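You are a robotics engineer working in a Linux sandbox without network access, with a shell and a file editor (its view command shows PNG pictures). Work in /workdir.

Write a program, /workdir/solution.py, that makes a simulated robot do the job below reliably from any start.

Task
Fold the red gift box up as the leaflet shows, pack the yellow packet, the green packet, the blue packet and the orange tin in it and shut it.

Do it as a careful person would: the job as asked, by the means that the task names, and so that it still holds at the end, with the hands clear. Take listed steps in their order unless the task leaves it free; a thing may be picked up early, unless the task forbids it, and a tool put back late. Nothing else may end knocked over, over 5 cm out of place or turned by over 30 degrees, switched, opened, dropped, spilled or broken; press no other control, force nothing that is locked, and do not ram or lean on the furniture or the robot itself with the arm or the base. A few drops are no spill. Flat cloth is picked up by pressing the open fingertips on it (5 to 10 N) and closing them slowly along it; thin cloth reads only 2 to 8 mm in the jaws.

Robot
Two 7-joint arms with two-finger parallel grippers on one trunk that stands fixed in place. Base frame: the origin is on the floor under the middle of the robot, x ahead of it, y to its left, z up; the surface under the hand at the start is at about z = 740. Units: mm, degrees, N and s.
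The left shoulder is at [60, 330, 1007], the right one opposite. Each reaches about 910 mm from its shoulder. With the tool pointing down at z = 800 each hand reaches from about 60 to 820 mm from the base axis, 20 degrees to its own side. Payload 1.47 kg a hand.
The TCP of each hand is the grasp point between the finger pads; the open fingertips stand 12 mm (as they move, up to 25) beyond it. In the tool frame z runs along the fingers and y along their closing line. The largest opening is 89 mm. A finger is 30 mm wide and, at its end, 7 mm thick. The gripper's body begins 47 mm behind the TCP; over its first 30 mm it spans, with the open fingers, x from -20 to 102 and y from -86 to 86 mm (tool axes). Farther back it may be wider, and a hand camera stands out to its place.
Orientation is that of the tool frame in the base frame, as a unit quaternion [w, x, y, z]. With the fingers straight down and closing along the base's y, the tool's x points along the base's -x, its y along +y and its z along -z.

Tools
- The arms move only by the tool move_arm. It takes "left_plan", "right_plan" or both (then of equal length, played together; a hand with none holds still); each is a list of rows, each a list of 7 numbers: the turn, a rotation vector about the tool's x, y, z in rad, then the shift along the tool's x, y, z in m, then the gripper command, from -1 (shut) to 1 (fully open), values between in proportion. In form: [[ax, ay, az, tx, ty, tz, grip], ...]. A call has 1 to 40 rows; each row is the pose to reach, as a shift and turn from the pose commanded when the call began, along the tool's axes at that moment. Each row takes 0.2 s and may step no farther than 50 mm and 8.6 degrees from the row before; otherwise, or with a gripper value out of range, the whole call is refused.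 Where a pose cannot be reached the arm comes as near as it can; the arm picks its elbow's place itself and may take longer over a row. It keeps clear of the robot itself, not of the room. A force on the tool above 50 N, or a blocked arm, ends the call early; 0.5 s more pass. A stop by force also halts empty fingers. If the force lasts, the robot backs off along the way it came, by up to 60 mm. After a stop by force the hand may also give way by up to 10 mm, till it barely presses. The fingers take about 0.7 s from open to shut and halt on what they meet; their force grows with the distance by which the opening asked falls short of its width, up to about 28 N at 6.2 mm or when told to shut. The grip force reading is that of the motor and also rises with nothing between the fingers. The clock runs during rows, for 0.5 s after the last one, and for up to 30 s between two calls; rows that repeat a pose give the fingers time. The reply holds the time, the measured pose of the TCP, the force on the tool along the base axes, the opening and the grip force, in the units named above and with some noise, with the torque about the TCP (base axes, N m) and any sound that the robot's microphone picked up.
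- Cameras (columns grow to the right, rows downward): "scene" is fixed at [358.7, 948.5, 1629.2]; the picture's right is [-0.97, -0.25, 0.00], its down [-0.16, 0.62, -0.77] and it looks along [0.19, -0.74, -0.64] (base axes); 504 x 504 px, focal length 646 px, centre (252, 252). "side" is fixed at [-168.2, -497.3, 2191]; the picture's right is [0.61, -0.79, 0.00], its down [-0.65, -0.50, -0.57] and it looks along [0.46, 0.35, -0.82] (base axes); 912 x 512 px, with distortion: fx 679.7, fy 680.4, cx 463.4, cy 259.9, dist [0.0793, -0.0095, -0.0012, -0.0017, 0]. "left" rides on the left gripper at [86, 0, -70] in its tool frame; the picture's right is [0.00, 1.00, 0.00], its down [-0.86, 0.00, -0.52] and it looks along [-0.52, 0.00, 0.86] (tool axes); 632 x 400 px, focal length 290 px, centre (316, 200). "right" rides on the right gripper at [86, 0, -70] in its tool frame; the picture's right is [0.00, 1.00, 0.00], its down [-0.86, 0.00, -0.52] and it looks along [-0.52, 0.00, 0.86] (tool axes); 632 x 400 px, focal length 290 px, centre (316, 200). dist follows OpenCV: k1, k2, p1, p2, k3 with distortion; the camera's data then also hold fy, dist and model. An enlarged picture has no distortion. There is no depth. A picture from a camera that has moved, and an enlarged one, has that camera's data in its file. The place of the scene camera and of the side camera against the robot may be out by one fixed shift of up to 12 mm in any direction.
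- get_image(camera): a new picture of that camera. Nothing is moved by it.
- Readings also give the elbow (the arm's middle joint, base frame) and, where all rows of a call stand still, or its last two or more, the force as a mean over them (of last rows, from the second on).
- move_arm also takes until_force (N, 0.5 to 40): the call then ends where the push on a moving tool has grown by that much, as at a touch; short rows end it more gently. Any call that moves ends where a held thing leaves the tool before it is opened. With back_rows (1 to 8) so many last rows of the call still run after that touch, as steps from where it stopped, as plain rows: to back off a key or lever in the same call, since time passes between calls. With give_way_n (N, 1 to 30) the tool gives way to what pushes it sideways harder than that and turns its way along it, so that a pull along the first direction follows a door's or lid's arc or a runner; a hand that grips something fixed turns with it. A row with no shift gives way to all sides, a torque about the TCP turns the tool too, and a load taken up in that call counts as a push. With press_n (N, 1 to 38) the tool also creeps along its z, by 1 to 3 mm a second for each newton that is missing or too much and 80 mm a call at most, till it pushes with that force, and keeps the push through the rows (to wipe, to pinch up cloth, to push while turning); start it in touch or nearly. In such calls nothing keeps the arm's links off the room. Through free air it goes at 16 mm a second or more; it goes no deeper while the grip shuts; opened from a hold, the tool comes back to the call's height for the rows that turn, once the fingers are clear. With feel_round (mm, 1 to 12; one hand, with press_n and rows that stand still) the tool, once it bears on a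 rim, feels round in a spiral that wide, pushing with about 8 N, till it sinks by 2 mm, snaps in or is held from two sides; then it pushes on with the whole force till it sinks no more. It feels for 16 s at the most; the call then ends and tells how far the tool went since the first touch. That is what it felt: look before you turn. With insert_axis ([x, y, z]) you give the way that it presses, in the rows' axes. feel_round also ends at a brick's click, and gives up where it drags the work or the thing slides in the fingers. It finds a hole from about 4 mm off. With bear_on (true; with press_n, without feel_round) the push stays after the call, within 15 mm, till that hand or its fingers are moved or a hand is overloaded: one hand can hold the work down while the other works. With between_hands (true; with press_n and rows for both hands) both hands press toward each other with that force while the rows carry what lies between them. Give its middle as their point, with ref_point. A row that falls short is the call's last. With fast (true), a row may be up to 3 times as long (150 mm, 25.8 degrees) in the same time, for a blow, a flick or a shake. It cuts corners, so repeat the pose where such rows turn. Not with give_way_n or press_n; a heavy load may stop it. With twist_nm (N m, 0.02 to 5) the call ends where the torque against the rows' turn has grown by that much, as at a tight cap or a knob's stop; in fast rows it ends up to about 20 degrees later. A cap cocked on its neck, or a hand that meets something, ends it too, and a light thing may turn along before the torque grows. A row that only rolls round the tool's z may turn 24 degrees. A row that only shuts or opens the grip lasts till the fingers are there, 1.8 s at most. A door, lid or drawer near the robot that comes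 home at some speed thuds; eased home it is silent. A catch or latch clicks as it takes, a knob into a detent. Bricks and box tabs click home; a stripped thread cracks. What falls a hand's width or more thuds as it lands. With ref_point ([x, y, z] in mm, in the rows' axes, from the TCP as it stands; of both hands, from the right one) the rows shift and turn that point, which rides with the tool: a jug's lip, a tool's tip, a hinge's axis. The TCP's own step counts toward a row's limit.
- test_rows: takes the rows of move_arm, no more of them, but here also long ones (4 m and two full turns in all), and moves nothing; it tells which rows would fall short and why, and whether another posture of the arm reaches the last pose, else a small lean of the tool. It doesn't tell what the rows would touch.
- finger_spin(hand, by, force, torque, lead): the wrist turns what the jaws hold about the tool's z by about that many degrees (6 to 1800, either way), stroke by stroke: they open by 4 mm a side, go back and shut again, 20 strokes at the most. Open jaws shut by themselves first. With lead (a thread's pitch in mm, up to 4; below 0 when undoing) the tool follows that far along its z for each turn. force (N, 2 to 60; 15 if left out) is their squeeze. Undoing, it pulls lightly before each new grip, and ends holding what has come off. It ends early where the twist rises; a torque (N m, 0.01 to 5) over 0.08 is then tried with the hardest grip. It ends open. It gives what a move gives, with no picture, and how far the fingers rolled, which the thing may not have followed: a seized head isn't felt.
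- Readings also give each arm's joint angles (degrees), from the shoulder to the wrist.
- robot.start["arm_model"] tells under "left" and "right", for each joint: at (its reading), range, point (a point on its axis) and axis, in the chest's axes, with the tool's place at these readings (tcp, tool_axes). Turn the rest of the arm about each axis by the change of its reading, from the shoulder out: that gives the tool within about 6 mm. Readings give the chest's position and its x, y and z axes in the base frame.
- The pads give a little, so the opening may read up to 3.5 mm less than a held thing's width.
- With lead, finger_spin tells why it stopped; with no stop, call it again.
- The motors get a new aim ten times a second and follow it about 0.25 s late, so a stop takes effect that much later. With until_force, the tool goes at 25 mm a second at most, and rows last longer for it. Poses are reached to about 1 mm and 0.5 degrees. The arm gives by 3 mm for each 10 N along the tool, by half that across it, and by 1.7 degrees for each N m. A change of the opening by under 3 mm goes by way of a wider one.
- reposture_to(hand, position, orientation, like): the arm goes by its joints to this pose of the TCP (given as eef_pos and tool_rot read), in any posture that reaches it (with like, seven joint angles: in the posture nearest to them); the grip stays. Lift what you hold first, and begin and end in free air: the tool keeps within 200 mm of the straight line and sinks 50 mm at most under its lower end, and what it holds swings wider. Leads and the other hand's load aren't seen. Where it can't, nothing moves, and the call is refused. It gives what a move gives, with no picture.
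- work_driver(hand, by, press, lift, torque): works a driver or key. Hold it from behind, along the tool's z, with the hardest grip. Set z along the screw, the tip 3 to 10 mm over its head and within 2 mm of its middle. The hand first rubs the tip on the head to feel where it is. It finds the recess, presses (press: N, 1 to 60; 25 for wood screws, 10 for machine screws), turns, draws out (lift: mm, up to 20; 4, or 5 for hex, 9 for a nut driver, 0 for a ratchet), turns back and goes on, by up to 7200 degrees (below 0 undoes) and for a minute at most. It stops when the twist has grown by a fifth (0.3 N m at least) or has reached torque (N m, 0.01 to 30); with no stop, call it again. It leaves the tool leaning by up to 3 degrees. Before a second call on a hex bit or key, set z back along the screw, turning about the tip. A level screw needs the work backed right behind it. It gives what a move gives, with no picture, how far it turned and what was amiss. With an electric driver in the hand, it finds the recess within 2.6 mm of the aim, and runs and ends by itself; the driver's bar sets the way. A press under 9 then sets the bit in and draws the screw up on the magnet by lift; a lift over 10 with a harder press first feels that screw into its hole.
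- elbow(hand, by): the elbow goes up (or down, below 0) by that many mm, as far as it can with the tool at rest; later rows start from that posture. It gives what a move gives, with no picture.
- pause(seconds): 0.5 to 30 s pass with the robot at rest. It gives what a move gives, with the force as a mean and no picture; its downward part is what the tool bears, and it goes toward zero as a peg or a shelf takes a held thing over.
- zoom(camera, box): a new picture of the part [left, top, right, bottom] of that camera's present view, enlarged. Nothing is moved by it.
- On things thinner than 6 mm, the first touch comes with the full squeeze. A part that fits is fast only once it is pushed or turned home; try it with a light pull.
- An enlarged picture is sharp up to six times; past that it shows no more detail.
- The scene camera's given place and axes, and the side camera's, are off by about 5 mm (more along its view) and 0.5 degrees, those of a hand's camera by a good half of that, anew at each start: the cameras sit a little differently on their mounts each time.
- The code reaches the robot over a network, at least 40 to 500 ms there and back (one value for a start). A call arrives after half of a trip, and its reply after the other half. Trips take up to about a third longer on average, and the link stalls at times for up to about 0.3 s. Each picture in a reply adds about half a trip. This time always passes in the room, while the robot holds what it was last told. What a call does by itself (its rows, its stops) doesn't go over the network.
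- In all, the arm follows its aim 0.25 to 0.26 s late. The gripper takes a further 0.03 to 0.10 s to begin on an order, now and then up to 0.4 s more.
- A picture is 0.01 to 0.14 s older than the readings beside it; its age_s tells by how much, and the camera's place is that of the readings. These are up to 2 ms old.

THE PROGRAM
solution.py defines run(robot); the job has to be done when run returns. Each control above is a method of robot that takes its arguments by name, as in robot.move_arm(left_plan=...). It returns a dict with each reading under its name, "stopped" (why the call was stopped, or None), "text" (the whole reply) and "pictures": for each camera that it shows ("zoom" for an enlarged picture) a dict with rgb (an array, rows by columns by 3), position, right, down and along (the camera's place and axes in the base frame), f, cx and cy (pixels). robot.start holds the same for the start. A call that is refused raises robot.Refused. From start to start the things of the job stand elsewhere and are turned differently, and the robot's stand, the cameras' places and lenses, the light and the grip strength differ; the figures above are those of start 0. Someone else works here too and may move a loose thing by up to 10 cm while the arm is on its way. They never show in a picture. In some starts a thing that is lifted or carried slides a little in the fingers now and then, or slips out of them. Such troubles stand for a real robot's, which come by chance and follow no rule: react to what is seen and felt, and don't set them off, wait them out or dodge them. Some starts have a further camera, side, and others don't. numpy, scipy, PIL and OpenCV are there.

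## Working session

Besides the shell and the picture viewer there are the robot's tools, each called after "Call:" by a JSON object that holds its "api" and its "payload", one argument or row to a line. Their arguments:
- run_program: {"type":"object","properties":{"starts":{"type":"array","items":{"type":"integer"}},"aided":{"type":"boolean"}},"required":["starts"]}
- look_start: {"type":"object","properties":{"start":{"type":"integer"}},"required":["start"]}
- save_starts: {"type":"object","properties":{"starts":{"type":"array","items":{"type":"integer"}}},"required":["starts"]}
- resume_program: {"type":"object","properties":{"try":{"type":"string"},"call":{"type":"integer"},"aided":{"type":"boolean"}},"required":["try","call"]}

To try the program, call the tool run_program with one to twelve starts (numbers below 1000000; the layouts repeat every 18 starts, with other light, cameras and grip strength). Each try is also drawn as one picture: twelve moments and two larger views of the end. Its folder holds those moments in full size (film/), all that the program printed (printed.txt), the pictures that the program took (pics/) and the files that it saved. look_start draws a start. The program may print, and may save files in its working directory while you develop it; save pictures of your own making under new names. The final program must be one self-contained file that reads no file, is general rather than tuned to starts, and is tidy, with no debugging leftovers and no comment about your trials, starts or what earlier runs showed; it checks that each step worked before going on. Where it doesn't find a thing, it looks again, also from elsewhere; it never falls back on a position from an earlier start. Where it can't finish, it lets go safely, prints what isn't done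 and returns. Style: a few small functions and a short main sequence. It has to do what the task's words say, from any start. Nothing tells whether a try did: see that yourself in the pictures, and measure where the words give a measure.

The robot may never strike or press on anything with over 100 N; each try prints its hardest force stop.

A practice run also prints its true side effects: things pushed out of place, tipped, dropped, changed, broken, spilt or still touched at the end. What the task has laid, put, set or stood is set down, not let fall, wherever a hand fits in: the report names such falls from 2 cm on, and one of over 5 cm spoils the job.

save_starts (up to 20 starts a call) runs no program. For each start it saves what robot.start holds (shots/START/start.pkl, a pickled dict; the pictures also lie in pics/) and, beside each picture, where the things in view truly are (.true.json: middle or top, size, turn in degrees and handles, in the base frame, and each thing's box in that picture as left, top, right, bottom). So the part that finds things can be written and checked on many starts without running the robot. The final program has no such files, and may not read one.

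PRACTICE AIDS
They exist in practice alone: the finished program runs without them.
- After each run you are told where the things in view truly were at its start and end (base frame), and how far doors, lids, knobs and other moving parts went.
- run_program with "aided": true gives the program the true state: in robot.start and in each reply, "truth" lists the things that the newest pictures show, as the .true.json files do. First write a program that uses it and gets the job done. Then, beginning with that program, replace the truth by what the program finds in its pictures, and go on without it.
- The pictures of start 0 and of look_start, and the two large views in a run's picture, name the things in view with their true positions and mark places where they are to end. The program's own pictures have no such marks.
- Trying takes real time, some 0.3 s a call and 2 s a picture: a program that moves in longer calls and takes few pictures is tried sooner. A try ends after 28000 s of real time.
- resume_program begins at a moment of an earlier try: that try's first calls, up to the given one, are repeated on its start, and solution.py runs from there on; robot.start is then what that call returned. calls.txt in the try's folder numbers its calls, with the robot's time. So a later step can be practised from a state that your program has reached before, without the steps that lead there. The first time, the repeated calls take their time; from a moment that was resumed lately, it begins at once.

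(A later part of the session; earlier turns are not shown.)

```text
truly, parts that move: red gift box front wall turns from 90 (shut) to 0 (open) degrees: -0 at the start, -0 to -0 on the way, -0 at the end; red gift box wall top turns from 90 (shut) to 0 (open) degrees: -0 at the start, -0 to -0 on the way, -0 at the end; red gift box left front ear turns from 90 (shut) to 0 (open) degrees: -0 at the start, -0 to -0 on the way, -0 at the end; red gift box inner wall turns from 90 (shut) to 0 (open) degrees: -0 at the start, -0 to -0 on the way, -0 at the end; red gift box left side turns from 90 (shut) to 0 (open) degrees: 0 at the start, 0 to 0 on the way, 0 at the end; red gift box back wall turns from 90 (shut) to 0 (open) degrees: -0 at the start, -0 to -0 on the way, -0 at the end; red gift box right front ear turns from 90 (shut) to 0 (open) degrees: -0 at the start, -0 to -0 on the way, -0 at the end; red gift box right side turns from 90 (shut) to 0 (open) degrees: 0 at the start, 0 to 0 on the way, 0 at the end
0 2.7 [[15.8, -17.1, -5.2, 117.2, 0.3, 89.6, -169.2], [34.4, -6.6, -3.7, 107.4, 4.7, 87.7, -149.9]]
180 11.9 [[4.1, 1.2, 3.6, 111.8, -1.3, 59.3, 8.3], [16.4, 10.2, 9.5, 100.8, -5.8, 62.3, 28.0]]
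270 17.4 [[3.6, -2.9, 4.3, 106.3, 0.2, 76.7, 98.0], [21.4, 6.3, 5.0, 95.5, -0.6, 78.0, 116.4]]
[] time: 18.6
left_eef_pos: [519.7, 264.7, 1051.7]
left_tool_rot: [0.0, 0.706, 0.708, 0.0]
left_force: [0.6, -0.6, 0.2]
left_mean force: [-0.04, -0.16, -0.35]
left_torque: [0.03, 0.01, 0.0]
left_finger_gap: 88.7
left_gripper_force: 0.0
left_joint angles: [3.6, -2.9, 4.4, 106.3, 0.2, 76.7, 98.0]
left_elbow: [99.0, 323.1, 1301.0]
right_eef_pos: [520.1, -104.8, 1052.1]
right_tool_rot: [-0.002, 0.708, -0.706, 0.001]
right_force: [0.0, 0.1, 0.2]
right_mean force: [0.0, -0.02, 0.03]
right_torque: [-0.01, -0.02, -0.01]
right_finger_gap: 88.7
right_gripper_force: 0.1
right_joint angles: [21.4, 6.3, 5.0, 95.5, -0.6, 78.0, 116.4]
right_elbow: [138.8, -298.1, 1292.9]
left joints allow a turn about the tool's z of: [270.0, -70.0]
chest position: [0.0, 0.0, 1007.0]
chest axes: [[1.0, 0.0, 0.0], [0.0, 1.0, 0.0], [0.0, 0.0, 1.0]]

start 5: the program ran to its end; ended at 18 s after 13 calls; force stops 0; side effects: none; picture: runs/055_start5/film.png
truly, at the start (base frame, mm): red gift box middle [522.0, 22.0, 741.0], turned -71.0 degrees; yellow packet middle [602.0, -251.0, 749.0], turned -153.0 degrees; red gift box inside top [524.0, 22.0, 743.0], turned -71.0 degrees; green packet middle [444.0, -214.0, 749.0], turned 119.0 degrees; blue packet middle [797.0, -242.0, 749.0], turned 29.0 degrees; orange tin middle [741.0, -157.0, 749.0], turned 169.0 degrees; red gift box left side middle [482.0, 141.0, 741.0], turned to 0.0 degrees (shut 90.0, open 0.0); red gift box left front ear middle [392.0, 111.0, 741.0], turned to -0.0 degrees (shut 90.0, open 0.0); spreader disc middle [414.0, -330.0, 748.0], turned 90.0 degrees; red gift box right front ear middle [473.0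, -128.0, 741.0], turned to -0.0 degrees (shut 90.0, open 0.0); herb basket middle [519.0, -325.0, 767.0], turned 90.0 degrees; red gift box left back ear middle [570.0, 171.0, 741.0], turned to 0.0 degrees (shut 90.0, open 0.0); red gift box front wall middle [433.0, -8.0, 741.0], turned to -0.0 degrees (shut 90.0, open 0.0); red gift box wall top middle [407.0, -17.0, 741.0], turned to -0.0 degrees (shut 90.0, open 0.0); red gift box inner wall middle [381.0, -26.0, 741.0], turned to -0.0 degrees (shut 90.0, open 0.0); red tea plaque middle [384.0, -440.0, 766.0], turned -90.0 degrees
truly, at the end (base frame, mm): red gift box middle [522.0, 22.0, 741.0], turned -71.0 degrees; yellow packet middle [602.0, -251.0, 749.0], turned -153.0 degrees; red gift box inside top [524.0, 22.0, 743.0], turned -71.0 degrees; green packet middle [444.0, -214.0, 749.0], turned 119.0 degrees; blue packet middle [797.0, -242.0, 749.0], turned 29.0 degrees; orange tin middle [741.0, -157.0, 749.0], turned 169.0 degrees; red gift box right side middle [563.0, -98.0, 741.0], turned to 0.0 degrees (shut 90.0, open 0.0); red gift box right front ear middle [473.0, -128.0, 741.0], turned to -0.0 degrees (shut 90.0, open 0.0); red gift box left back ear middle [570.0, 171.0, 741.0], turned to 0.0 degrees (shut 90.0, open 0.0); red gift box left side middle [482.0, 141.0, 741.0], turned to 0.0 degrees (shut 90.0, open 0.0); red gift box front wall middle [433.0, -8.0, 741.0], turned to -0.0 degrees (shut 90.0, open 0.0); red gift box right back ear middle [651.0, -68.0, 741.0], turned to 0.0 degrees (shut 90.0, open 0.0); red gift box wall top middle [407.0, -17.0, 741.0], turned to -0.0 degrees (shut 90.0, open 0.0); red gift box left lid wing middle [660.0, 190.0, 741.0], turned to 0.0 degrees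 (shut 90.0, open 0.0); red gift box inner wall middle [381.0, -26.0, 741.0], turned to -0.0 degrees (shut 90.0, open 0.0); red gift box back wall middle [611.0, 52.0, 741.0], turned to -0.0 degrees (shut 90.0, open 0.0)
truly, parts that move: red gift box left side turns from 90 (shut) to 0 (open) degrees: 0 at the start, 0 to 0 on the way, 0 at the end; red gift box left front ear turns from 90 (shut) to 0 (open) degrees: -0 at the start, -0 to -0 on the way, -0 at the end; red gift box right front ear turns from 90 (shut) to 0 (open) degrees: -0 at the start, -0 to -0 on the way, -0 at the end; red gift box left back ear turns from 90 (shut) to 0 (open) degrees: 0 at the start, 0 to 0 on the way, 0 at the end; red gift box front wall turns from 90 (shut) to 0 (open) degrees: -0 at the start, -0 to -0 on the way, -0 at the end; red gift box wall top turns from 90 (shut) to 0 (open) degrees: -0 at the start, -0 to -0 on the way, -0 at the end; red gift box inner wall turns from 90 (shut) to 0 (open) degrees: -0 at the start, -0 to -0 on the way, -0 at the end; red gift box right side turns from 90 (shut) to 0 (open) degrees: 0 at the start, 0 to 0 on the way, 0 at the end
0 3.3 [[15.9, -17.1, -5.3, 117.3, 0.2, 89.6, -169.0], [30.6, -6.3, -0.2, 107.0, 4.9, 87.9, -150.1]]
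180 12.0 [[4.2, 1.1, 3.5, 112.0, -1.1, 59.0, 8.0], [15.4, 10.1, 10.6, 100.9, -6.1, 62.1, 28.4]]
270 17.2 [[3.7, -2.9, 4.2, 106.1, 0.1, 76.8, 97.8], [20.5, 6.5, 6.1, 95.2, -0.9, 78.4, 116.6]]
[] time: 18.2
left_eef_pos: [519.8, 264.8, 1052.1]
left_tool_rot: [-0.001, 0.708, 0.706, 0.0]
left_force: [-0.5, 0.4, -0.3]
left_mean force: [0.0, -0.12, -0.11]
left_torque: [0.01, 0.03, 0.01]
left_finger_gap: 89.1
left_gripper_force: 0.0
left_joint angles: [3.7, -2.9, 4.2, 106.1, 0.1, 76.8, 97.8]
left_elbow: [94.6, 322.5, 1304.0]
right_eef_pos: [520.1, -104.9, 1052.5]
right_tool_rot: [0.001, 0.708, -0.706, 0.002]
right_force: [-0.1, -0.1, -0.7]
right_mean force: [-0.1, -0.02, 0.05]
right_torque: [0.02, 0.02, 0.01]
right_finger_gap: 88.6
right_gripper_force: 0.0
right_joint angles: [20.4, 6.5, 6.1, 95.1, -0.9, 78.4, 116.5]
right_elbow: [137.1, -296.4, 1292.2]
left joints allow a turn about the tool's z of: [270.0, -70.0]
chest position: [0.1, -0.0, 1007.0]
chest axes: [[1.0, 0.0, 0.0], [0.0, 1.0, 0.0], [0.0, 0.0, 1.0]]

start 6: the program ran to its end; ended at 21 s after 13 calls; force stops 0; side effects: none; picture: runs/055_start6/film.png
truly, at the start (base frame, mm): red gift box middle [467.0, 226.0, 741.0], turned -85.0 degrees; yellow packet middle [383.0, -18.0, 749.0], turned 157.0 degrees; red gift box inside top [468.0, 226.0, 743.0], turned -85.0 degrees; green packet middle [509.0, 8.0, 749.0], turned 54.0 degrees; blue packet middle [634.0, 36.0, 749.0], turned -66.0 degrees; orange tin middle [734.0, 31.0, 749.0], turned -49.0 degrees; red gift box left side middle [455.0, 351.0, 741.0], turned to 0.0 degrees (shut 90.0, open 0.0); red gift box left front ear middle [361.0, 343.0, 741.0], turned to -0.0 degrees (shut 90.0, open 0.0); red gift box front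 wall middle [373.0, 217.0, 741.0], turned to -0.0 degrees (shut 90.0, open 0.0); red gift box wall top middle [345.0, 215.0, 741.0], turned to -0.0 degrees (shut 90.0, open 0.0); red gift box inner wall middle [318.0, 212.0, 741.0], turned to -0.0 degrees (shut 90.0, open 0.0); red gift box left back ear middle [548.0, 359.0, 741.0], turned to 0.0 degrees (shut 90.0, open 0.0); red gift box back wall middle [560.0, 234.0, 741.0], turned to -0.0 degrees (shut 90.0, open 0.0); spreader disc middle [414.0, -130.0, 748.0], turned 90.0 degrees; herb basket middle [519.0, -125.0, 767.0], turned 90.0 degrees; red tea plaque middle [384.0, -240.0, 766.0], turned -90.0 degrees
truly, at the end (base frame, mm): red gift box middle [467.0, 226.0, 741.0], turned -85.0 degrees; yellow packet middle [383.0, -18.0, 749.0], turned 157.0 degrees; red gift box inside top [468.0, 226.0, 743.0], turned -85.0 degrees; green packet middle [509.0, 8.0, 749.0], turned 54.0 degrees; blue packet middle [634.0, 36.0, 749.0], turned -66.0 degrees; orange tin middle [734.0, 31.0, 749.0], turned -49.0 degrees; herb basket middle [519.0, -125.0, 767.0], turned 90.0 degrees; riser stem middle [634.0, -135.0, 822.0], turned 90.0 degrees; red gift box back wall middle [560.0, 234.0, 741.0], turned to -0.0 degrees (shut 90.0, open 0.0); red gift box left back ear middle [548.0, 359.0, 741.0], turned to 0.0 degrees (shut 90.0, open 0.0); spreader disc middle [414.0, -130.0, 748.0], turned 90.0 degrees; red gift box left side middle [455.0, 351.0, 741.0], turned to 0.0 degrees (shut 90.0, open 0.0); red gift box lid middle [648.0, 242.0, 741.0], turned to -0.0 degrees (shut 90.0, open 0.0); red tea plaque middle [384.0, -240.0, 766.0], turned -90.0 degrees; red gift box left lid wing middle [641.0, 357.0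, 741.0], turned to 0.0 degrees (shut 90.0, open 0.0); red gift box front wall middle [373.0, 217.0, 741.0], turned to -0.0 degrees (shut 90.0, open 0.0)
truly, parts that move: red gift box left side turns from 90 (shut) to 0 (open) degrees: 0 at the start, 0 to 0 on the way, 0 at the end; red gift box left front ear turns from 90 (shut) to 0 (open) degrees: -0 at the start, -0 to -0 on the way, -0 at the end; red gift box front wall turns from 90 (shut) to 0 (open) degrees: -0 at the start, -0 to -0 on the way, -0 at the end; red gift box wall top turns from 90 (shut) to 0 (open) degrees: -0 at the start, -0 to -0 on the way, -0 at the end; red gift box inner wall turns from 90 (shut) to 0 (open) degrees: -0 at the start, -0 to -0 on the way, -0 at the end; red gift box left back ear turns from 90 (shut) to 0 (open) degrees: 0 at the start, 0 to 0 on the way, 0 at the end; red gift box back wall turns from 90 (shut) to 0 (open) degrees: -0 at the start, -0 to -0 on the way, -0 at the end; red gift box right front ear turns from 90 (shut) to 0 (open) degrees: -0 at the start, -0 to -0 on the way, -0 at the end
0 3.1 [[15.6, -17.1, -5.0, 117.3, 0.2, 89.5, -169.0], [34.8, -6.5, -4.2, 107.2, 4.6, 87.7, -150.0]]
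180 12.7 [[4.0, 1.0, 3.8, 112.1, -1.5, 59.0, 8.6], [15.3, 9.9, 10.7, 101.2, -5.7, 61.8, 28.0]]
270 18.7 [[3.5, -2.9, 4.3, 106.3, 0.5, 76.6, 97.5], [20.4, 6.4, 6.1, 95.4, -0.7, 78.2, 116.7]]
[] time: 20.4
left_eef_pos: [520.0, 264.8, 1052.0]
left_tool_rot: [0.002, 0.708, 0.706, -0.002]
left_force: [-0.1, 0.1, 0.4]
left_mean force: [0.01, -0.02, -0.06]
left_torque: [0.04, 0.0, 0.01]
left_finger_gap: 88.7
left_gripper_force: 0.0
left_joint angles: [3.5, -2.9, 4.3, 106.3, 0.5, 76.6, 97.5]
left_elbow: [95.5, 327.2, 1301.9]
right_eef_pos: [519.7, -104.8, 1052.2]
right_tool_rot: [0.001, -0.707, 0.707, 0.0]
right_force: [-0.4, -0.7, 0.3]
right_mean force: [-0.12, 0.05, 0.3]
right_torque: [-0.02, 0.05, -0.01]
right_finger_gap: 88.9
right_gripper_force: 0.1
right_joint angles: [20.4, 6.4, 6.1, 95.4, -0.7, 78.2, 116.6]
right_elbow: [135.9, -295.2, 1291.6]
left joints allow a turn about the tool's z of: [270.0, -70.0]
chest position: [-0.0, -0.0, 1006.9]
chest axes: [[1.0, 0.0, 0.0], [0.0, 1.0, 0.0], [0.0, 0.0, 1.0]]

start 7: the program ran to its end; ended at 22 s after 13 calls; force stops 0; side effects: none; picture: runs/055_start7/film.png
truly, at the start (base frame, mm): red gift box middle [496.0, 157.0, 741.0], turned -105.0 degrees; yellow packet middle [325.0, -51.0, 749.0], turned 135.0 degrees; red gift box inside top [498.0, 157.0, 743.0], turned -105.0 degrees; green packet middle [467.0, -88.0, 749.0], turned 39.0 degrees; blue packet middle [567.0, -130.0, 749.0], turned 5.0 degrees; orange tin middle [724.0, -133.0, 749.0], turned -127.0 degrees; red gift box left back ear middle [618.0, 256.0, 741.0], turned to 0.0 degrees (shut 90.0, open 0.0); red gift box left side middle [528.0, 279.0, 741.0], turned to 0.0 degrees (shut 90.0, open 0.0); brown dosing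 spoon middle [684.0, 383.0, 774.0], turned 0.0 degrees; herb basket middle [469.0, -225.0, 767.0], turned 90.0 degrees; red gift box left lid wing middle [704.0, 222.0, 741.0], turned to 0.0 degrees (shut 90.0, open 0.0); red gift box left front ear middle [436.0, 303.0, 741.0], turned to -0.0 degrees (shut 90.0, open 0.0); red gift box back wall middle [587.0, 133.0, 741.0], turned to -0.0 degrees (shut 90.0, open 0.0); red dosing spoon middle [684.0, 438.0, 774.0], turned 0.0 degrees; riser stem middle [584.0, -235.0, 822.0], turned 90.0 degrees; spreader disc middle [364.0, -230.0, 748.0], turned 90.0 degrees
truly, at the end (base frame, mm): red gift box middle [496.0, 157.0, 741.0], turned -105.0 degrees; yellow packet middle [325.0, -51.0, 749.0], turned 135.0 degrees; red gift box inside top [498.0, 157.0, 743.0], turned -105.0 degrees; green packet middle [467.0, -88.0, 749.0], turned 39.0 degrees; blue packet middle [567.0, -130.0, 749.0], turned 5.0 degrees; orange tin middle [724.0, -133.0, 749.0], turned -127.0 degrees; riser stem middle [584.0, -235.0, 822.0], turned 90.0 degrees; red gift box left side middle [528.0, 279.0, 741.0], turned to 0.0 degrees (shut 90.0, open 0.0); herb basket middle [469.0, -225.0, 767.0], turned 90.0 degrees; red gift box left front ear middle [436.0, 303.0, 741.0], turned to -0.0 degrees (shut 90.0, open 0.0); red gift box left back ear middle [618.0, 256.0, 741.0], turned to 0.0 degrees (shut 90.0, open 0.0); red gift box right back ear middle [554.0, 12.0, 741.0], turned to 0.0 degrees (shut 90.0, open 0.0); red gift box front wall middle [405.0, 181.0, 741.0], turned to -0.0 degrees (shut 90.0, open 0.0); red gift box back wall middle [587.0, 133.0, 741.0], turned to -0.0 degrees (shut 90.0, open 0.0); red gift box right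 side middle [464.0, 35.0, 741.0], turned to 0.0 degrees (shut 90.0, open 0.0); red gift box wall top middle [378.0, 188.0, 741.0], turned to -0.0 degrees (shut 90.0, open 0.0)
truly, parts that move: red gift box left back ear turns from 90 (shut) to 0 (open) degrees: 0 at the start, 0 to 0 on the way, 0 at the end; red gift box left side turns from 90 (shut) to 0 (open) degrees: 0 at the start, 0 to 0 on the way, 0 at the end; red gift box left lid wing turns from 90 (shut) to 0 (open) degrees: 0 at the start, 0 to 0 on the way, 0 at the end; red gift box left front ear turns from 90 (shut) to 0 (open) degrees: -0 at the start, -0 to -0 on the way, -0 at the end; red gift box back wall turns from 90 (shut) to 0 (open) degrees: -0 at the start, -0 to -0 on the way, -0 at the end; red gift box wall top turns from 90 (shut) to 0 (open) degrees: -0 at the start, -0 to -0 on the way, -0 at the end; red gift box front wall turns from 90 (shut) to 0 (open) degrees: -0 at the start, -0 to -0 on the way, -0 at the end; red gift box inner wall turns from 90 (shut) to 0 (open) degrees: -0 at the start, -0 to -0 on the way, -0 at the end
0 5.0 [[15.6, -17.2, -5.1, 117.4, 0.4, 89.4, -169.2], [30.5, -6.3, 0.0, 106.9, 4.9, 88.1, -150.2]]
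180 14.5 [[4.0, 1.1, 3.8, 111.9, -1.5, 59.3, 8.3], [14.8, 10.1, 11.3, 100.9, -6.1, 62.2, 28.1]]
270 20.6 [[3.5, -3.0, 4.3, 106.4, 0.3, 76.6, 97.7], [19.9, 6.3, 6.6, 95.4, -0.8, 78.2, 116.6]]
[] time: 22.4
left_eef_pos: [520.1, 265.2, 1052.1]
left_tool_rot: [0.001, 0.708, 0.706, 0.0]
left_force: [-0.4, -0.7, 0.5]
left_mean force: [0.06, 0.11, 0.21]
left_torque: [0.01, 0.01, -0.01]
left_finger_gap: 88.7
left_gripper_force: 0.0
left_joint angles: [3.5, -3.0, 4.3, 106.4, 0.3, 76.6, 97.7]
left_elbow: [97.7, 327.1, 1299.5]
right_eef_pos: [519.8, -105.3, 1052.1]
right_tool_rot: [-0.001, 0.708, -0.707, 0.001]
right_force: [-0.5, -0.9, -0.1]
right_mean force: [0.21, 0.19, 0.0]
right_torque: [-0.01, 0.02, 0.05]
right_finger_gap: 89.1
right_gripper_force: 0.1
right_joint angles: [19.9, 6.3, 6.6, 95.4, -0.8, 78.2, 116.5]
right_elbow: [138.7, -295.1, 1291.2]
left joints allow a turn about the tool's z of: [270.0, -70.0]
chest position: [-0.0, 0.0, 1006.9]
chest axes: [[1.0, 0.0, 0.0], [0.0, 1.0, 0.0], [0.0, 0.0, 1.0]]

start 8: the program ran to its end; ended at 23 s after 13 calls; force stops 0; side effects: none; picture: runs/055_start8/film.png
truly, at the start (base frame, mm): red gift box middle [462.0, 118.0, 741.0], turned -96.0 degrees; yellow packet middle [314.0, -86.0, 749.0], turned 163.0 degrees; red gift box inside top [464.0, 118.0, 743.0], turned -96.0 degrees; green packet middle [419.0, -70.0, 749.0], turned -40.0 degrees; blue packet middle [511.0, -208.0, 749.0], turned 35.0 degrees; orange tin middle [646.0, -178.0, 749.0], turned -159.0 degrees; red gift box front wall middle [369.0, 129.0, 741.0], turned to -0.0 degrees (shut 90.0, open 0.0); red gift box left side middle [476.0, 244.0, 741.0], turned to 0.0 degrees (shut 90.0, open 0.0); herb basket middle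 [419.0, -275.0, 767.0], turned 90.0 degrees; red gift box wall top middle [341.0, 132.0, 741.0], turned to -0.0 degrees (shut 90.0, open 0.0); red gift box left front ear middle [382.0, 254.0, 741.0], turned to -0.0 degrees (shut 90.0, open 0.0); riser stem middle [534.0, -285.0, 822.0], turned 90.0 degrees; red gift box inner wall middle [314.0, 135.0, 741.0], turned to -0.0 degrees (shut 90.0, open 0.0); red gift box back wall middle [556.0, 108.0, 741.0], turned to -0.0 degrees (shut 90.0, open 0.0); red gift box left back ear middle [569.0, 233.0, 741.0], turned to 0.0 degrees (shut 90.0, open 0.0); spreader disc middle [314.0, -280.0, 748.0], turned 90.0 degrees
truly, at the end (base frame, mm): red gift box middle [462.0, 118.0, 741.0], turned -96.0 degrees; yellow packet middle [314.0, -86.0, 749.0], turned 163.0 degrees; red gift box inside top [464.0, 118.0, 743.0], turned -96.0 degrees; green packet middle [419.0, -70.0, 749.0], turned -40.0 degrees; blue packet middle [511.0, -208.0, 749.0], turned 35.0 degrees; orange tin middle [646.0, -178.0, 749.0], turned -159.0 degrees; red gift box left side middle [476.0, 244.0, 741.0], turned to 0.0 degrees (shut 90.0, open 0.0); red gift box left back ear middle [569.0, 233.0, 741.0], turned to 0.0 degrees (shut 90.0, open 0.0); brown dosing spoon middle [634.0, 333.0, 774.0], turned 0.0 degrees; red gift box right back ear middle [541.0, -17.0, 741.0], turned to 0.0 degrees (shut 90.0, open 0.0); riser stem middle [534.0, -285.0, 822.0], turned 90.0 degrees; red gift box right side middle [449.0, -7.0, 741.0], turned to 0.0 degrees (shut 90.0, open 0.0); red dosing spoon middle [634.0, 388.0, 774.0], turned 0.0 degrees; red gift box left front ear middle [382.0, 254.0, 741.0], turned to -0.0 degrees (shut 90.0, open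 0.0); red gift box right lid wing middle [634.0, -17.0, 741.0], turned to 0.0 degrees (shut 90.0, open 0.0); red gift box left lid wing middle [659.0, 213.0, 741.0], turned to 0.0 degrees (shut 90.0, open 0.0)
truly, parts that move: red gift box front wall turns from 90 (shut) to 0 (open) degrees: -0 at the start, -0 to -0 on the way, -0 at the end; red gift box left side turns from 90 (shut) to 0 (open) degrees: 0 at the start, 0 to 0 on the way, 0 at the end; red gift box wall top turns from 90 (shut) to 0 (open) degrees: -0 at the start, -0 to -0 on the way, -0 at the end; red gift box left front ear turns from 90 (shut) to 0 (open) degrees: -0 at the start, -0 to -0 on the way, -0 at the end; red gift box inner wall turns from 90 (shut) to 0 (open) degrees: -0 at the start, -0 to -0 on the way, -0 at the end; red gift box back wall turns from 90 (shut) to 0 (open) degrees: -0 at the start, -0 to -0 on the way, -0 at the end; red gift box left back ear turns from 90 (shut) to 0 (open) degrees: 0 at the start, 0 to 0 on the way, 0 at the end; red gift box right side turns from 90 (shut) to 0 (open) degrees: 0 at the start, 0 to 0 on the way, 0 at the end
0 3.5 [[34.5, -18.3, -20.9, 117.1, -3.9, 89.8, -164.7], [30.1, -6.1, 0.2, 106.8, 4.9, 88.2, -150.1]]
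180 13.5 [[18.5, 1.0, -10.9, 112.1, -1.2, 59.0, 8.3], [14.8, 10.1, 11.3, 100.9, -6.2, 62.3, 28.2]]
270 20.3 [[17.2, -3.1, -9.1, 106.4, -0.2, 76.6, 98.0], [19.8, 6.5, 6.7, 95.2, -0.7, 78.3, 116.5]]
[] time: 22.5
left_eef_pos: [519.9, 265.6, 1052.1]
left_tool_rot: [0.002, 0.708, 0.706, -0.002]
left_force: [-0.9, 0.6, 0.1]
left_mean force: [-0.03, -0.1, -0.23]
left_torque: [0.03, 0.02, 0.04]
left_finger_gap: 88.8
left_gripper_force: 0.2
left_joint angles: [17.2, -3.1, -9.1, 106.4, -0.2, 76.6, 98.0]
left_elbow: [96.5, 326.3, 1301.1]
right_eef_pos: [520.2, -104.7, 1052.6]
right_tool_rot: [-0.001, 0.708, -0.706, -0.001]
right_force: [0.6, 0.7, 0.0]
right_mean force: [0.12, -0.16, -0.06]
right_torque: [0.01, 0.03, 0.02]
right_finger_gap: 89.0
right_gripper_force: 0.0
right_joint angles: [19.8, 6.5, 6.7, 95.2, -0.7, 78.4, 116.4]
right_elbow: [139.0, -295.7, 1292.9]
left joints allow a turn about the tool's z of: [270.0, -70.0]
chest position: [-0.1, -0.2, 1007.1]
chest axes: [[1.0, 0.0, 0.0], [0.0, 1.0, 0.0], [0.0, 0.0, 1.0]]
```

```bash
cd /workdir; ls runs | tail -9; cat runs/055*/printed.txt | cut -c1-400; ls runs/055*/ runs/055*/pics
```

```text
055_start0
055_start1
055_start2
055_start3
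055_start4
055_start5
055_start6
055_start7
055_start8
0 3.7 [[15.7, -17.4, -5.2, 117.5, 0.4, 89.3, -169.3], [29.9, -6.1, 0.5, 106.9, 5.1, 88.0, -150.3]]
180 12.5 [[4.1, 1.1, 3.7, 111.9, -1.5, 59.1, 8.3], [18.1, 9.7, 7.5, 101.3, -5.1, 61.7, 27.6]]
270 18.0 [[3.5, -2.8, 4.3, 106.0, 0.4, 76.9, 97.6], [23.1, 6.3, 3.3, 95.3, -0.5, 78.2, 116.3]]
[] time: 19.1
left_eef_pos: [520.3, 265.1, 1052.0]
left_tool_rot: [0.0, 0.708, 0.706, -0.002]
left_force: [-0.6, -0.3, 0.3]
left_mean force: [0.06, -0.11, 0.36]
left_torque: [0.02, 0.0, -0.02]
left_finger_gap: 88.9
left_gripper_force: 0.0
left_joint angles: [3.5, -2.8, 4.3, 106.0, 0.4, 76.9, 97.6]
left_elbow: [97.6, 326.8, 1299.9]
right_eef_pos: [519.5, -105.2, 1052.4]
right_tool_rot: [-0.001, 0.708, -0.706, 0.0]
right_force: [0.5, 0.8, 0.9]
right_mean force: [-0.19, 0.04, -0.06]
right_torque: [0.02, -0.02, -0.03]
right_finger_gap: 88.6
right_gripper_force: 0.1
right_joint angles: [23.1, 6.3, 3.3, 95.4, -0.4, 78.2, 116.3]
right_elbow: [135.4, -295.0, 1294.0]
left joints allow a turn about the tool's z of: [270.0, -70.0]
chest position: [-0.0, 0.1, 1006.7]
chest axes: [[1.0, 0.0, 0.0], [0.0, 1.0, 0.0], [0.0, 0.0, 1.0]]
0 3.3 [[15.8, -17.0, -5.2, 117.2, 0.2, 89.6, -169.0], [30.0, -6.4, 0.3, 107.2, 5.1, 87.7, -150.2]]
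180 13.2 [[4.2, 0.9, 3.6, 112.2, -1.5, 58.8, 8.7], [14.0, 10.0, 12.2, 101.3, -6.7, 61.8, 28.8]]
270 19.7 [[3.7, -2.9, 4.2, 106.1, 0.3, 76.8, 97.8], [19.0, 6.4, 7.5, 95.3, -0.7, 78.3, 116.6]]
[] time: 21.6
left_eef_pos: [520.3, 265.3, 1052.2]
left_tool_rot: [0.0, 0.707, 0.707, -0.001]
left_force: [-1.0, 0.6, 0.7]
left_mean force: [-0.28, -0.24, 0.16]
left_torque: [-0.03, 0.0, 0.04]
left_finger_gap: 88.9
left_gripper_force: 0.0
left_joint angles: [3.7, -2.9, 4.2, 106.1, 0.3, 76.8, 97.8]
left_elbow: [96.4, 324.6, 1303.2]
right_eef_pos: [519.7, -104.9, 1052.5]
right_tool_rot: [-0.001, 0.708, -0.706, 0.0]
right_force: [0.0, 0.2, 0.5]
right_mean force: [0.03, 0.13, 0.03]
right_torque: [0.02, -0.01, 0.0]
right_finger_gap: 88.9
right_gripper_force: 0.1
right_joint angles: [19.0, 6.4, 7.5, 95.3, -0.8, 78.3, 116.5]
right_elbow: [137.4, -296.5, 1294.3]
left joints allow a turn about the tool's z of: [270.0, -70.0]
chest position: [-0.0, -0.1, 1007.0]
chest axes: [[1.0, 0.0, 0.0], [0.0, 1.0, 0.0], [0.0, 0.0, 1.0]]
0 4.3 [[19.1, -17.2, -8.0, 117.3, -0.6, 89.5, -168.0], [29.8, -6.3, 0.6, 107.1, 4.8, 87.9, -150.1]]
180 14.1 [[6.9, 1.0, 0.8, 112.2, -1.0, 58.9, 8.1], [18.9, 9.8, 6.9, 101.1, -5.5, 62.0, 28.0]]
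270 20.4 [[6.3, -3.1, 1.8, 106.5, -0.1, 76.5, 97.9], [23.6, 6.4, 2.7, 95.3, -0.3, 78.4, 116.4]]
[] time: 22.4
left_eef_pos: [519.9, 265.2, 1051.8]
left_tool_rot: [-0.001, 0.708, 0.706, 0.002]
left_force: [-0.2, 0.6, -0.1]
left_mean force: [-0.19, -0.14, -0.15]
left_torque: [0.02, 0.02, -0.01]
left_finger_gap: 88.7
left_gripper_force: 0.0
left_joint angles: [6.3, -3.1, 1.8, 106.5, -0.1, 76.5, 97.9]
left_elbow: [95.7, 324.0, 1299.0]
right_eef_pos: [519.7, -105.4, 1052.3]
right_tool_rot: [0.0, 0.707, -0.707, 0.0]
right_force: [-0.3, 0.1, -0.9]
right_mean force: [0.08, 0.37, 0.14]
right_torque: [0.03, -0.03, 0.04]
right_finger_gap: 88.7
right_gripper_force: 0.1
right_joint angles: [23.5, 6.3, 2.7, 95.3, -0.3, 78.3, 116.3]
right_elbow: [134.5, -292.3, 1290.4]
left joints allow a turn about the tool's z of: [270.0, -70.0]
chest position: [0.1, -0.1, 1006.8]
chest axes: [[1.0, 0.0, 0.0], [0.0, 1.0, 0.0], [0.0, 0.0, 1.0]]
0 3.8 [[15.7, -17.1, -5.1, 117.2, 0.3, 89.6, -169.1], [30.9, -6.4, -0.4, 107.2, 5.0, 87.8, -150.3]]
180 12.5 [[3.9, 1.1, 3.7, 112.0, -1.0, 59.1, 7.9], [15.1, 10.1, 10.9, 101.0, -6.1, 62.1, 28.0]]
270 17.7 [[3.4, -2.9, 4.4, 106.2, 0.4, 76.7, 97.7], [20.3, 6.5, 6.3, 95.2, -0.9, 78.4, 116.7]]
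[] time: 18.8
left_eef_pos: [520.1, 264.5, 1051.8]
left_tool_rot: [0.001, 0.708, 0.707, -0.001]
left_force: [-0.3, -0.1, -0.4]
left_mean force: [0.18, -0.21, 0.21]
left_torque: [0.03, 0.01, 0.03]
left_finger_gap: 88.9
left_gripper_force: 0.1
left_joint angles: [3.4, -2.9, 4.4, 106.2, 0.4, 76.7, 97.7]
left_elbow: [98.4, 321.7, 1303.2]
right_eef_pos: [520.0, -104.5, 1052.3]
right_tool_rot: [0.001, 0.708, -0.706, 0.001]
right_force: [0.2, 0.3, -0.1]
right_mean force: [0.27, 0.17, -0.28]
right_torque: [0.0, -0.01, 0.0]
right_finger_gap: 88.9
right_gripper_force: 0.0
right_joint angles: [20.3, 6.5, 6.3, 95.2, -0.9, 78.4, 116.6]
right_elbow: [138.4, -295.0, 1293.1]
left joints allow a turn about the tool's z of: [270.0, -70.0]
chest position: [0.0, 0.1, 1007.0]
chest axes: [[1.0, 0.0, 0.0], [0.0, 1.0, 0.0], [0.0, 0.0, 1.0]]
0 2.7 [[15.8, -17.1, -5.2, 117.2, 0.3, 89.6, -169.2], [34.4, -6.6, -3.7, 107.4, 4.7, 87.7, -149.9]]
180 11.9 [[4.1, 1.2, 3.6, 111.8, -1.3, 59.3, 8.3], [16.4, 10.2, 9.5, 100.8, -5.8, 62.3, 28.0]]
270 17.4 [[3.6, -2.9, 4.3, 106.3, 0.2, 76.7, 98.0], [21.4, 6.3, 5.0, 95.5, -0.6, 78.0, 116.4]]
[] time: 18.6
left_eef_pos: [519.7, 264.7, 1051.7]
left_tool_rot: [0.0, 0.706, 0.708, 0.0]
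left_force: [0.6, -0.6, 0.2]
left_mean force: [-0.04, -0.16, -0.35]
left_torque: [0.03, 0.01, 0.0]
left_finger_gap: 88.7
left_gripper_force: 0.0
left_joint angles: [3.6, -2.9, 4.4, 106.3, 0.2, 76.7, 98.0]
left_elbow: [99.0, 323.1, 1301.0]
right_eef_pos: [520.1, -104.8, 1052.1]
right_tool_rot: [-0.002, 0.708, -0.706, 0.001]
right_force: [0.0, 0.1, 0.2]
right_mean force: [0.0, -0.02, 0.03]
right_torque: [-0.01, -0.02, -0.01]
right_finger_gap: 88.7
right_gripper_force: 0.1
right_joint angles: [21.4, 6.3, 5.0, 95.5, -0.6, 78.0, 116.4]
right_elbow: [138.8, -298.1, 1292.9]
left joints allow a turn about the tool's z of: [270.0, -70.0]
chest position: [0.0, 0.0, 1007.0]
chest axes: [[1.0, 0.0, 0.0], [0.0, 1.0, 0.0], [0.0, 0.0, 1.0]]
0 3.3 [[15.9, -17.1, -5.3, 117.3, 0.2, 89.6, -169.0], [30.6, -6.3, -0.2, 107.0, 4.9, 87.9, -150.1]]
180 12.0 [[4.2, 1.1, 3.5, 112.0, -1.1, 59.0, 8.0], [15.4, 10.1, 10.6, 100.9, -6.1, 62.1, 28.4]]
270 17.2 [[3.7, -2.9, 4.2, 106.1, 0.1, 76.8, 97.8], [20.5, 6.5, 6.1, 95.2, -0.9, 78.4, 116.6]]
[] time: 18.2
left_eef_pos: [519.8, 264.8, 1052.1]
left_tool_rot: [-0.001, 0.708, 0.706, 0.0]
left_force: [-0.5, 0.4, -0.3]
left_mean force: [0.0, -0.12, -0.11]
left_torque: [0.01, 0.03, 0.01]
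left_finger_gap: 89.1
left_gripper_force: 0.0
left_joint angles: [3.7, -2.9, 4.2, 106.1, 0.1, 76.8, 97.8]
left_elbow: [94.6, 322.5, 1304.0]
right_eef_pos: [520.1, -104.9, 1052.5]
right_tool_rot: [0.001, 0.708, -0.706, 0.002]
right_force: [-0.1, -0.1, -0.7]
right_mean force: [-0.1, -0.02, 0.05]
right_torque: [0.02, 0.02, 0.01]
right_finger_gap: 88.6
right_gripper_force: 0.0
right_joint angles: [20.4, 6.5, 6.1, 95.1, -0.9, 78.4, 116.5]
right_elbow: [137.1, -296.4, 1292.2]
left joints allow a turn about the tool's z of: [270.0, -70.0]
chest position: [0.1, -0.0, 1007.0]
chest axes: [[1.0, 0.0, 0.0], [0.0, 1.0, 0.0], [0.0, 0.0, 1.0]]
0 3.1 [[15.6, -17.1, -5.0, 117.3, 0.2, 89.5, -169.0], [34.8, -6.5, -4.2, 107.2, 4.6, 87.7, -150.0]]
180 12.7 [[4.0, 1.0, 3.8, 112.1, -1.5, 59.0, 8.6], [15.3, 9.9, 10.7, 101.2, -5.7, 61.8, 28.0]]
270 18.7 [[3.5, -2.9, 4.3, 106.3, 0.5, 76.6, 97.5], [20.4, 6.4, 6.1, 95.4, -0.7, 78.2, 116.7]]
[] time: 20.4
left_eef_pos: [520.0, 264.8, 1052.0]
left_tool_rot: [0.002, 0.708, 0.706, -0.002]
left_force: [-0.1, 0.1, 0.4]
left_mean force: [0.01, -0.02, -0.06]
left_torque: [0.04, 0.0, 0.01]
left_finger_gap: 88.7
left_gripper_force: 0.0
left_joint angles: [3.5, -2.9, 4.3, 106.3, 0.5, 76.6, 97.5]
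left_elbow: [95.5, 327.2, 1301.9]
right_eef_pos: [519.7, -104.8, 1052.2]
right_tool_rot: [0.001, -0.707, 0.707, 0.0]
right_force: [-0.4, -0.7, 0.3]
right_mean force: [-0.12, 0.05, 0.3]
right_torque: [-0.02, 0.05, -0.01]
right_finger_gap: 88.9
right_gripper_force: 0.1
right_joint angles: [20.4, 6.4, 6.1, 95.4, -0.7, 78.2, 116.6]
right_elbow: [135.9, -295.2, 1291.6]
left joints allow a turn about the tool's z of: [270.0, -70.0]
chest position: [-0.0, -0.0, 1006.9]
chest axes: [[1.0, 0.0, 0.0], [0.0, 1.0, 0.0], [0.0, 0.0, 1.0]]
0 5.0 [[15.6, -17.2, -5.1, 117.4, 0.4, 89.4, -169.2], [30.5, -6.3, 0.0, 106.9, 4.9, 88.1, -150.2]]
180 14.5 [[4.0, 1.1, 3.8, 111.9, -1.5, 59.3, 8.3], [14.8, 10.1, 11.3, 100.9, -6.1, 62.2, 28.1]]
270 20.6 [[3.5, -3.0, 4.3, 106.4, 0.3, 76.6, 97.7], [19.9, 6.3, 6.6, 95.4, -0.8, 78.2, 116.6]]
[] time: 22.4
left_eef_pos: [520.1, 265.2, 1052.1]
left_tool_rot: [0.001, 0.708, 0.706, 0.0]
left_force: [-0.4, -0.7, 0.5]
left_mean force: [0.06, 0.11, 0.21]
left_torque: [0.01, 0.01, -0.01]
left_finger_gap: 88.7
left_gripper_force: 0.0
left_joint angles: [3.5, -3.0, 4.3, 106.4, 0.3, 76.6, 97.7]
left_elbow: [97.7, 327.1, 1299.5]
right_eef_pos: [519.8, -105.3, 1052.1]
right_tool_rot: [-0.001, 0.708, -0.707, 0.001]
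right_force: [-0.5, -0.9, -0.1]
right_mean force: [0.21, 0.19, 0.0]
right_torque: [-0.01, 0.02, 0.05]
right_finger_gap: 89.1
right_gripper_force: 0.1
right_joint angles: [19.9, 6.3, 6.6, 95.4, -0.8, 78.2, 116.5]
right_elbow: [138.7, -295.1, 1291.2]
left joints allow a turn about the tool's z of: [270.0, -70.0]
chest position: [-0.0, 0.0, 1006.9]
chest axes: [[1.0, 0.0, 0.0], [0.0, 1.0, 0.0], [0.0, 0.0, 1.0]]
0 3.5 [[34.5, -18.3, -20.9, 117.1, -3.9, 89.8, -164.7], [30.1, -6.1, 0.2, 106.8, 4.9, 88.2, -150.1]]
180 13.5 [[18.5, 1.0, -10.9, 112.1, -1.2, 59.0, 8.3], [14.8, 10.1, 11.3, 100.9, -6.2, 62.3, 28.2]]
270 20.3 [[17.2, -3.1, -9.1, 106.4, -0.2, 76.6, 98.0], [19.8, 6.5, 6.7, 95.2, -0.7, 78.3, 116.5]]
[] time: 22.5
left_eef_pos: [519.9, 265.6, 1052.1]
left_tool_rot: [0.002, 0.708, 0.706, -0.002]
left_force: [-0.9, 0.6, 0.1]
left_mean force: [-0.03, -0.1, -0.23]
left_torque: [0.03, 0.02, 0.04]
left_finger_gap: 88.8
left_gripper_force: 0.2
left_joint angles: [17.2, -3.1, -9.1, 106.4, -0.2, 76.6, 98.0]
left_elbow: [96.5, 326.3, 1301.1]
right_eef_pos: [520.2, -104.7, 1052.6]
right_tool_rot: [-0.001, 0.708, -0.706, -0.001]
right_force: [0.6, 0.7, 0.0]
right_mean force: [0.12, -0.16, -0.06]
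right_torque: [0.01, 0.03, 0.02]
right_finger_gap: 89.0
right_gripper_force: 0.0
right_joint angles: [19.8, 6.5, 6.7, 95.2, -0.7, 78.4, 116.4]
right_elbow: [139.0, -295.7, 1292.9]
left joints allow a turn about the tool's z of: [270.0, -70.0]
chest position: [-0.1, -0.2, 1007.1]
chest axes: [[1.0, 0.0, 0.0], [0.0, 1.0, 0.0], [0.0, 0.0, 1.0]]
runs/055_start0/:
calls.txt
film
film.png
pics
printed.txt
solution.py
views.pkl

runs/055_start0/pics:
000_left.json
000_left.png
000_right.json
000_right.png
000_scene.json
000_scene.png
000_side.json
000_side.png
003_left.json
003_left.png
004_right.json
004_right.png
008_left.json
008_left.png
009_right.json
009_right.png
013_left.json
013_left.png
014_right.json
014_right.png

runs/055_start1/:
calls.txt
film
film.png
pics
printed.txt
solution.py
views.pkl

runs/055_start1/pics:
000_left.json
000_left.png
000_right.json
000_right.png
000_scene.json
000_scene.png
000_side.json
000_side.png
003_left.json
003_left.png
004_right.json
004_right.png
008_left.json
008_left.png
009_right.json
009_right.png
014_left.json
014_left.png
015_right.json
015_right.png

runs/055_start2/:
calls.txt
film
film.png
pics
printed.txt
solution.py
views.pkl

runs/055_start2/pics:
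000_left.json
000_left.png
000_right.json
000_right.png
000_scene.json
000_scene.png
000_side.json
000_side.png
003_left.json
003_left.png
004_right.json
004_right.png
008_left.json
008_left.png
009_right.json
009_right.png
014_left.json
014_left.png
015_right.json
015_right.png

runs/055_start3/:
calls.txt
film
film.png
pics
printed.txt
solution.py
views.pkl

runs/055_start3/pics:
000_left.json
000_left.png
000_right.json
000_right.png
000_scene.json
000_scene.png
000_side.json
000_side.png
003_left.json
003_left.png
004_right.json
004_right.png
008_left.json
008_left.png
009_right.json
009_right.png
013_left.json
013_left.png
014_right.json
014_right.png

runs/055_start4/:
calls.txt
film
film.png
pics
printed.txt
solution.py
views.pkl

runs/055_start4/pics:
000_left.json
000_left.png
000_right.json
000_right.png
000_scene.json
000_scene.png
000_side.json
000_side.png
003_left.json
003_left.png
004_right.json
004_right.png
008_left.json
008_left.png
009_right.json
009_right.png
013_left.json
013_left.png
014_right.json
014_right.png

runs/055_start5/:
calls.txt
film
film.png
pics
printed.txt
solution.py
views.pkl

runs/055_start5/pics:
000_left.json
000_left.png
000_right.json
000_right.png
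000_scene.json
000_scene.png
000_side.json
000_side.png
003_left.json
003_left.png
004_right.json
004_right.png
008_left.json
008_left.png
009_right.json
009_right.png
013_left.json
013_left.png
014_right.json
014_right.png

runs/055_start6/:
calls.txt
film
film.png
pics
printed.txt
solution.py
views.pkl

runs/055_start6/pics:
000_left.json
000_left.png
000_right.json
000_right.png
000_scene.json
000_scene.png
000_side.json
000_side.png
003_left.json
003_left.png
004_right.json
004_right.png
008_left.json
008_left.png
009_right.json
009_right.png
013_left.json
013_left.png
014_right.json
014_right.png

runs/055_start7/:
calls.txt
film
film.png
pics
printed.txt
solution.py
views.pkl

runs/055_start7/pics:
000_left.json
000_left.png
000_right.json
000_right.png
000_scene.json
000_scene.png
000_side.json
000_side.png
003_left.json
003_left.png
005_right.json
005_right.png
009_left.json
009_left.png
010_right.json
010_right.png
014_left.json
014_left.png
015_right.json
015_right.png

runs/055_start8/:
calls.txt
film
film.png
pics
printed.txt
solution.py
views.pkl

runs/055_start8/pics:
000_left.json
000_left.png
000_right.json
000_right.png
000_scene.json
000_scene.png
000_side.json
000_side.png
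003_left.json
003_left.png
004_right.json
004_right.png
008_left.json
008_left.png
009_right.json
009_right.png
014_left.json
014_left.png
015_right.json
015_right.png
```

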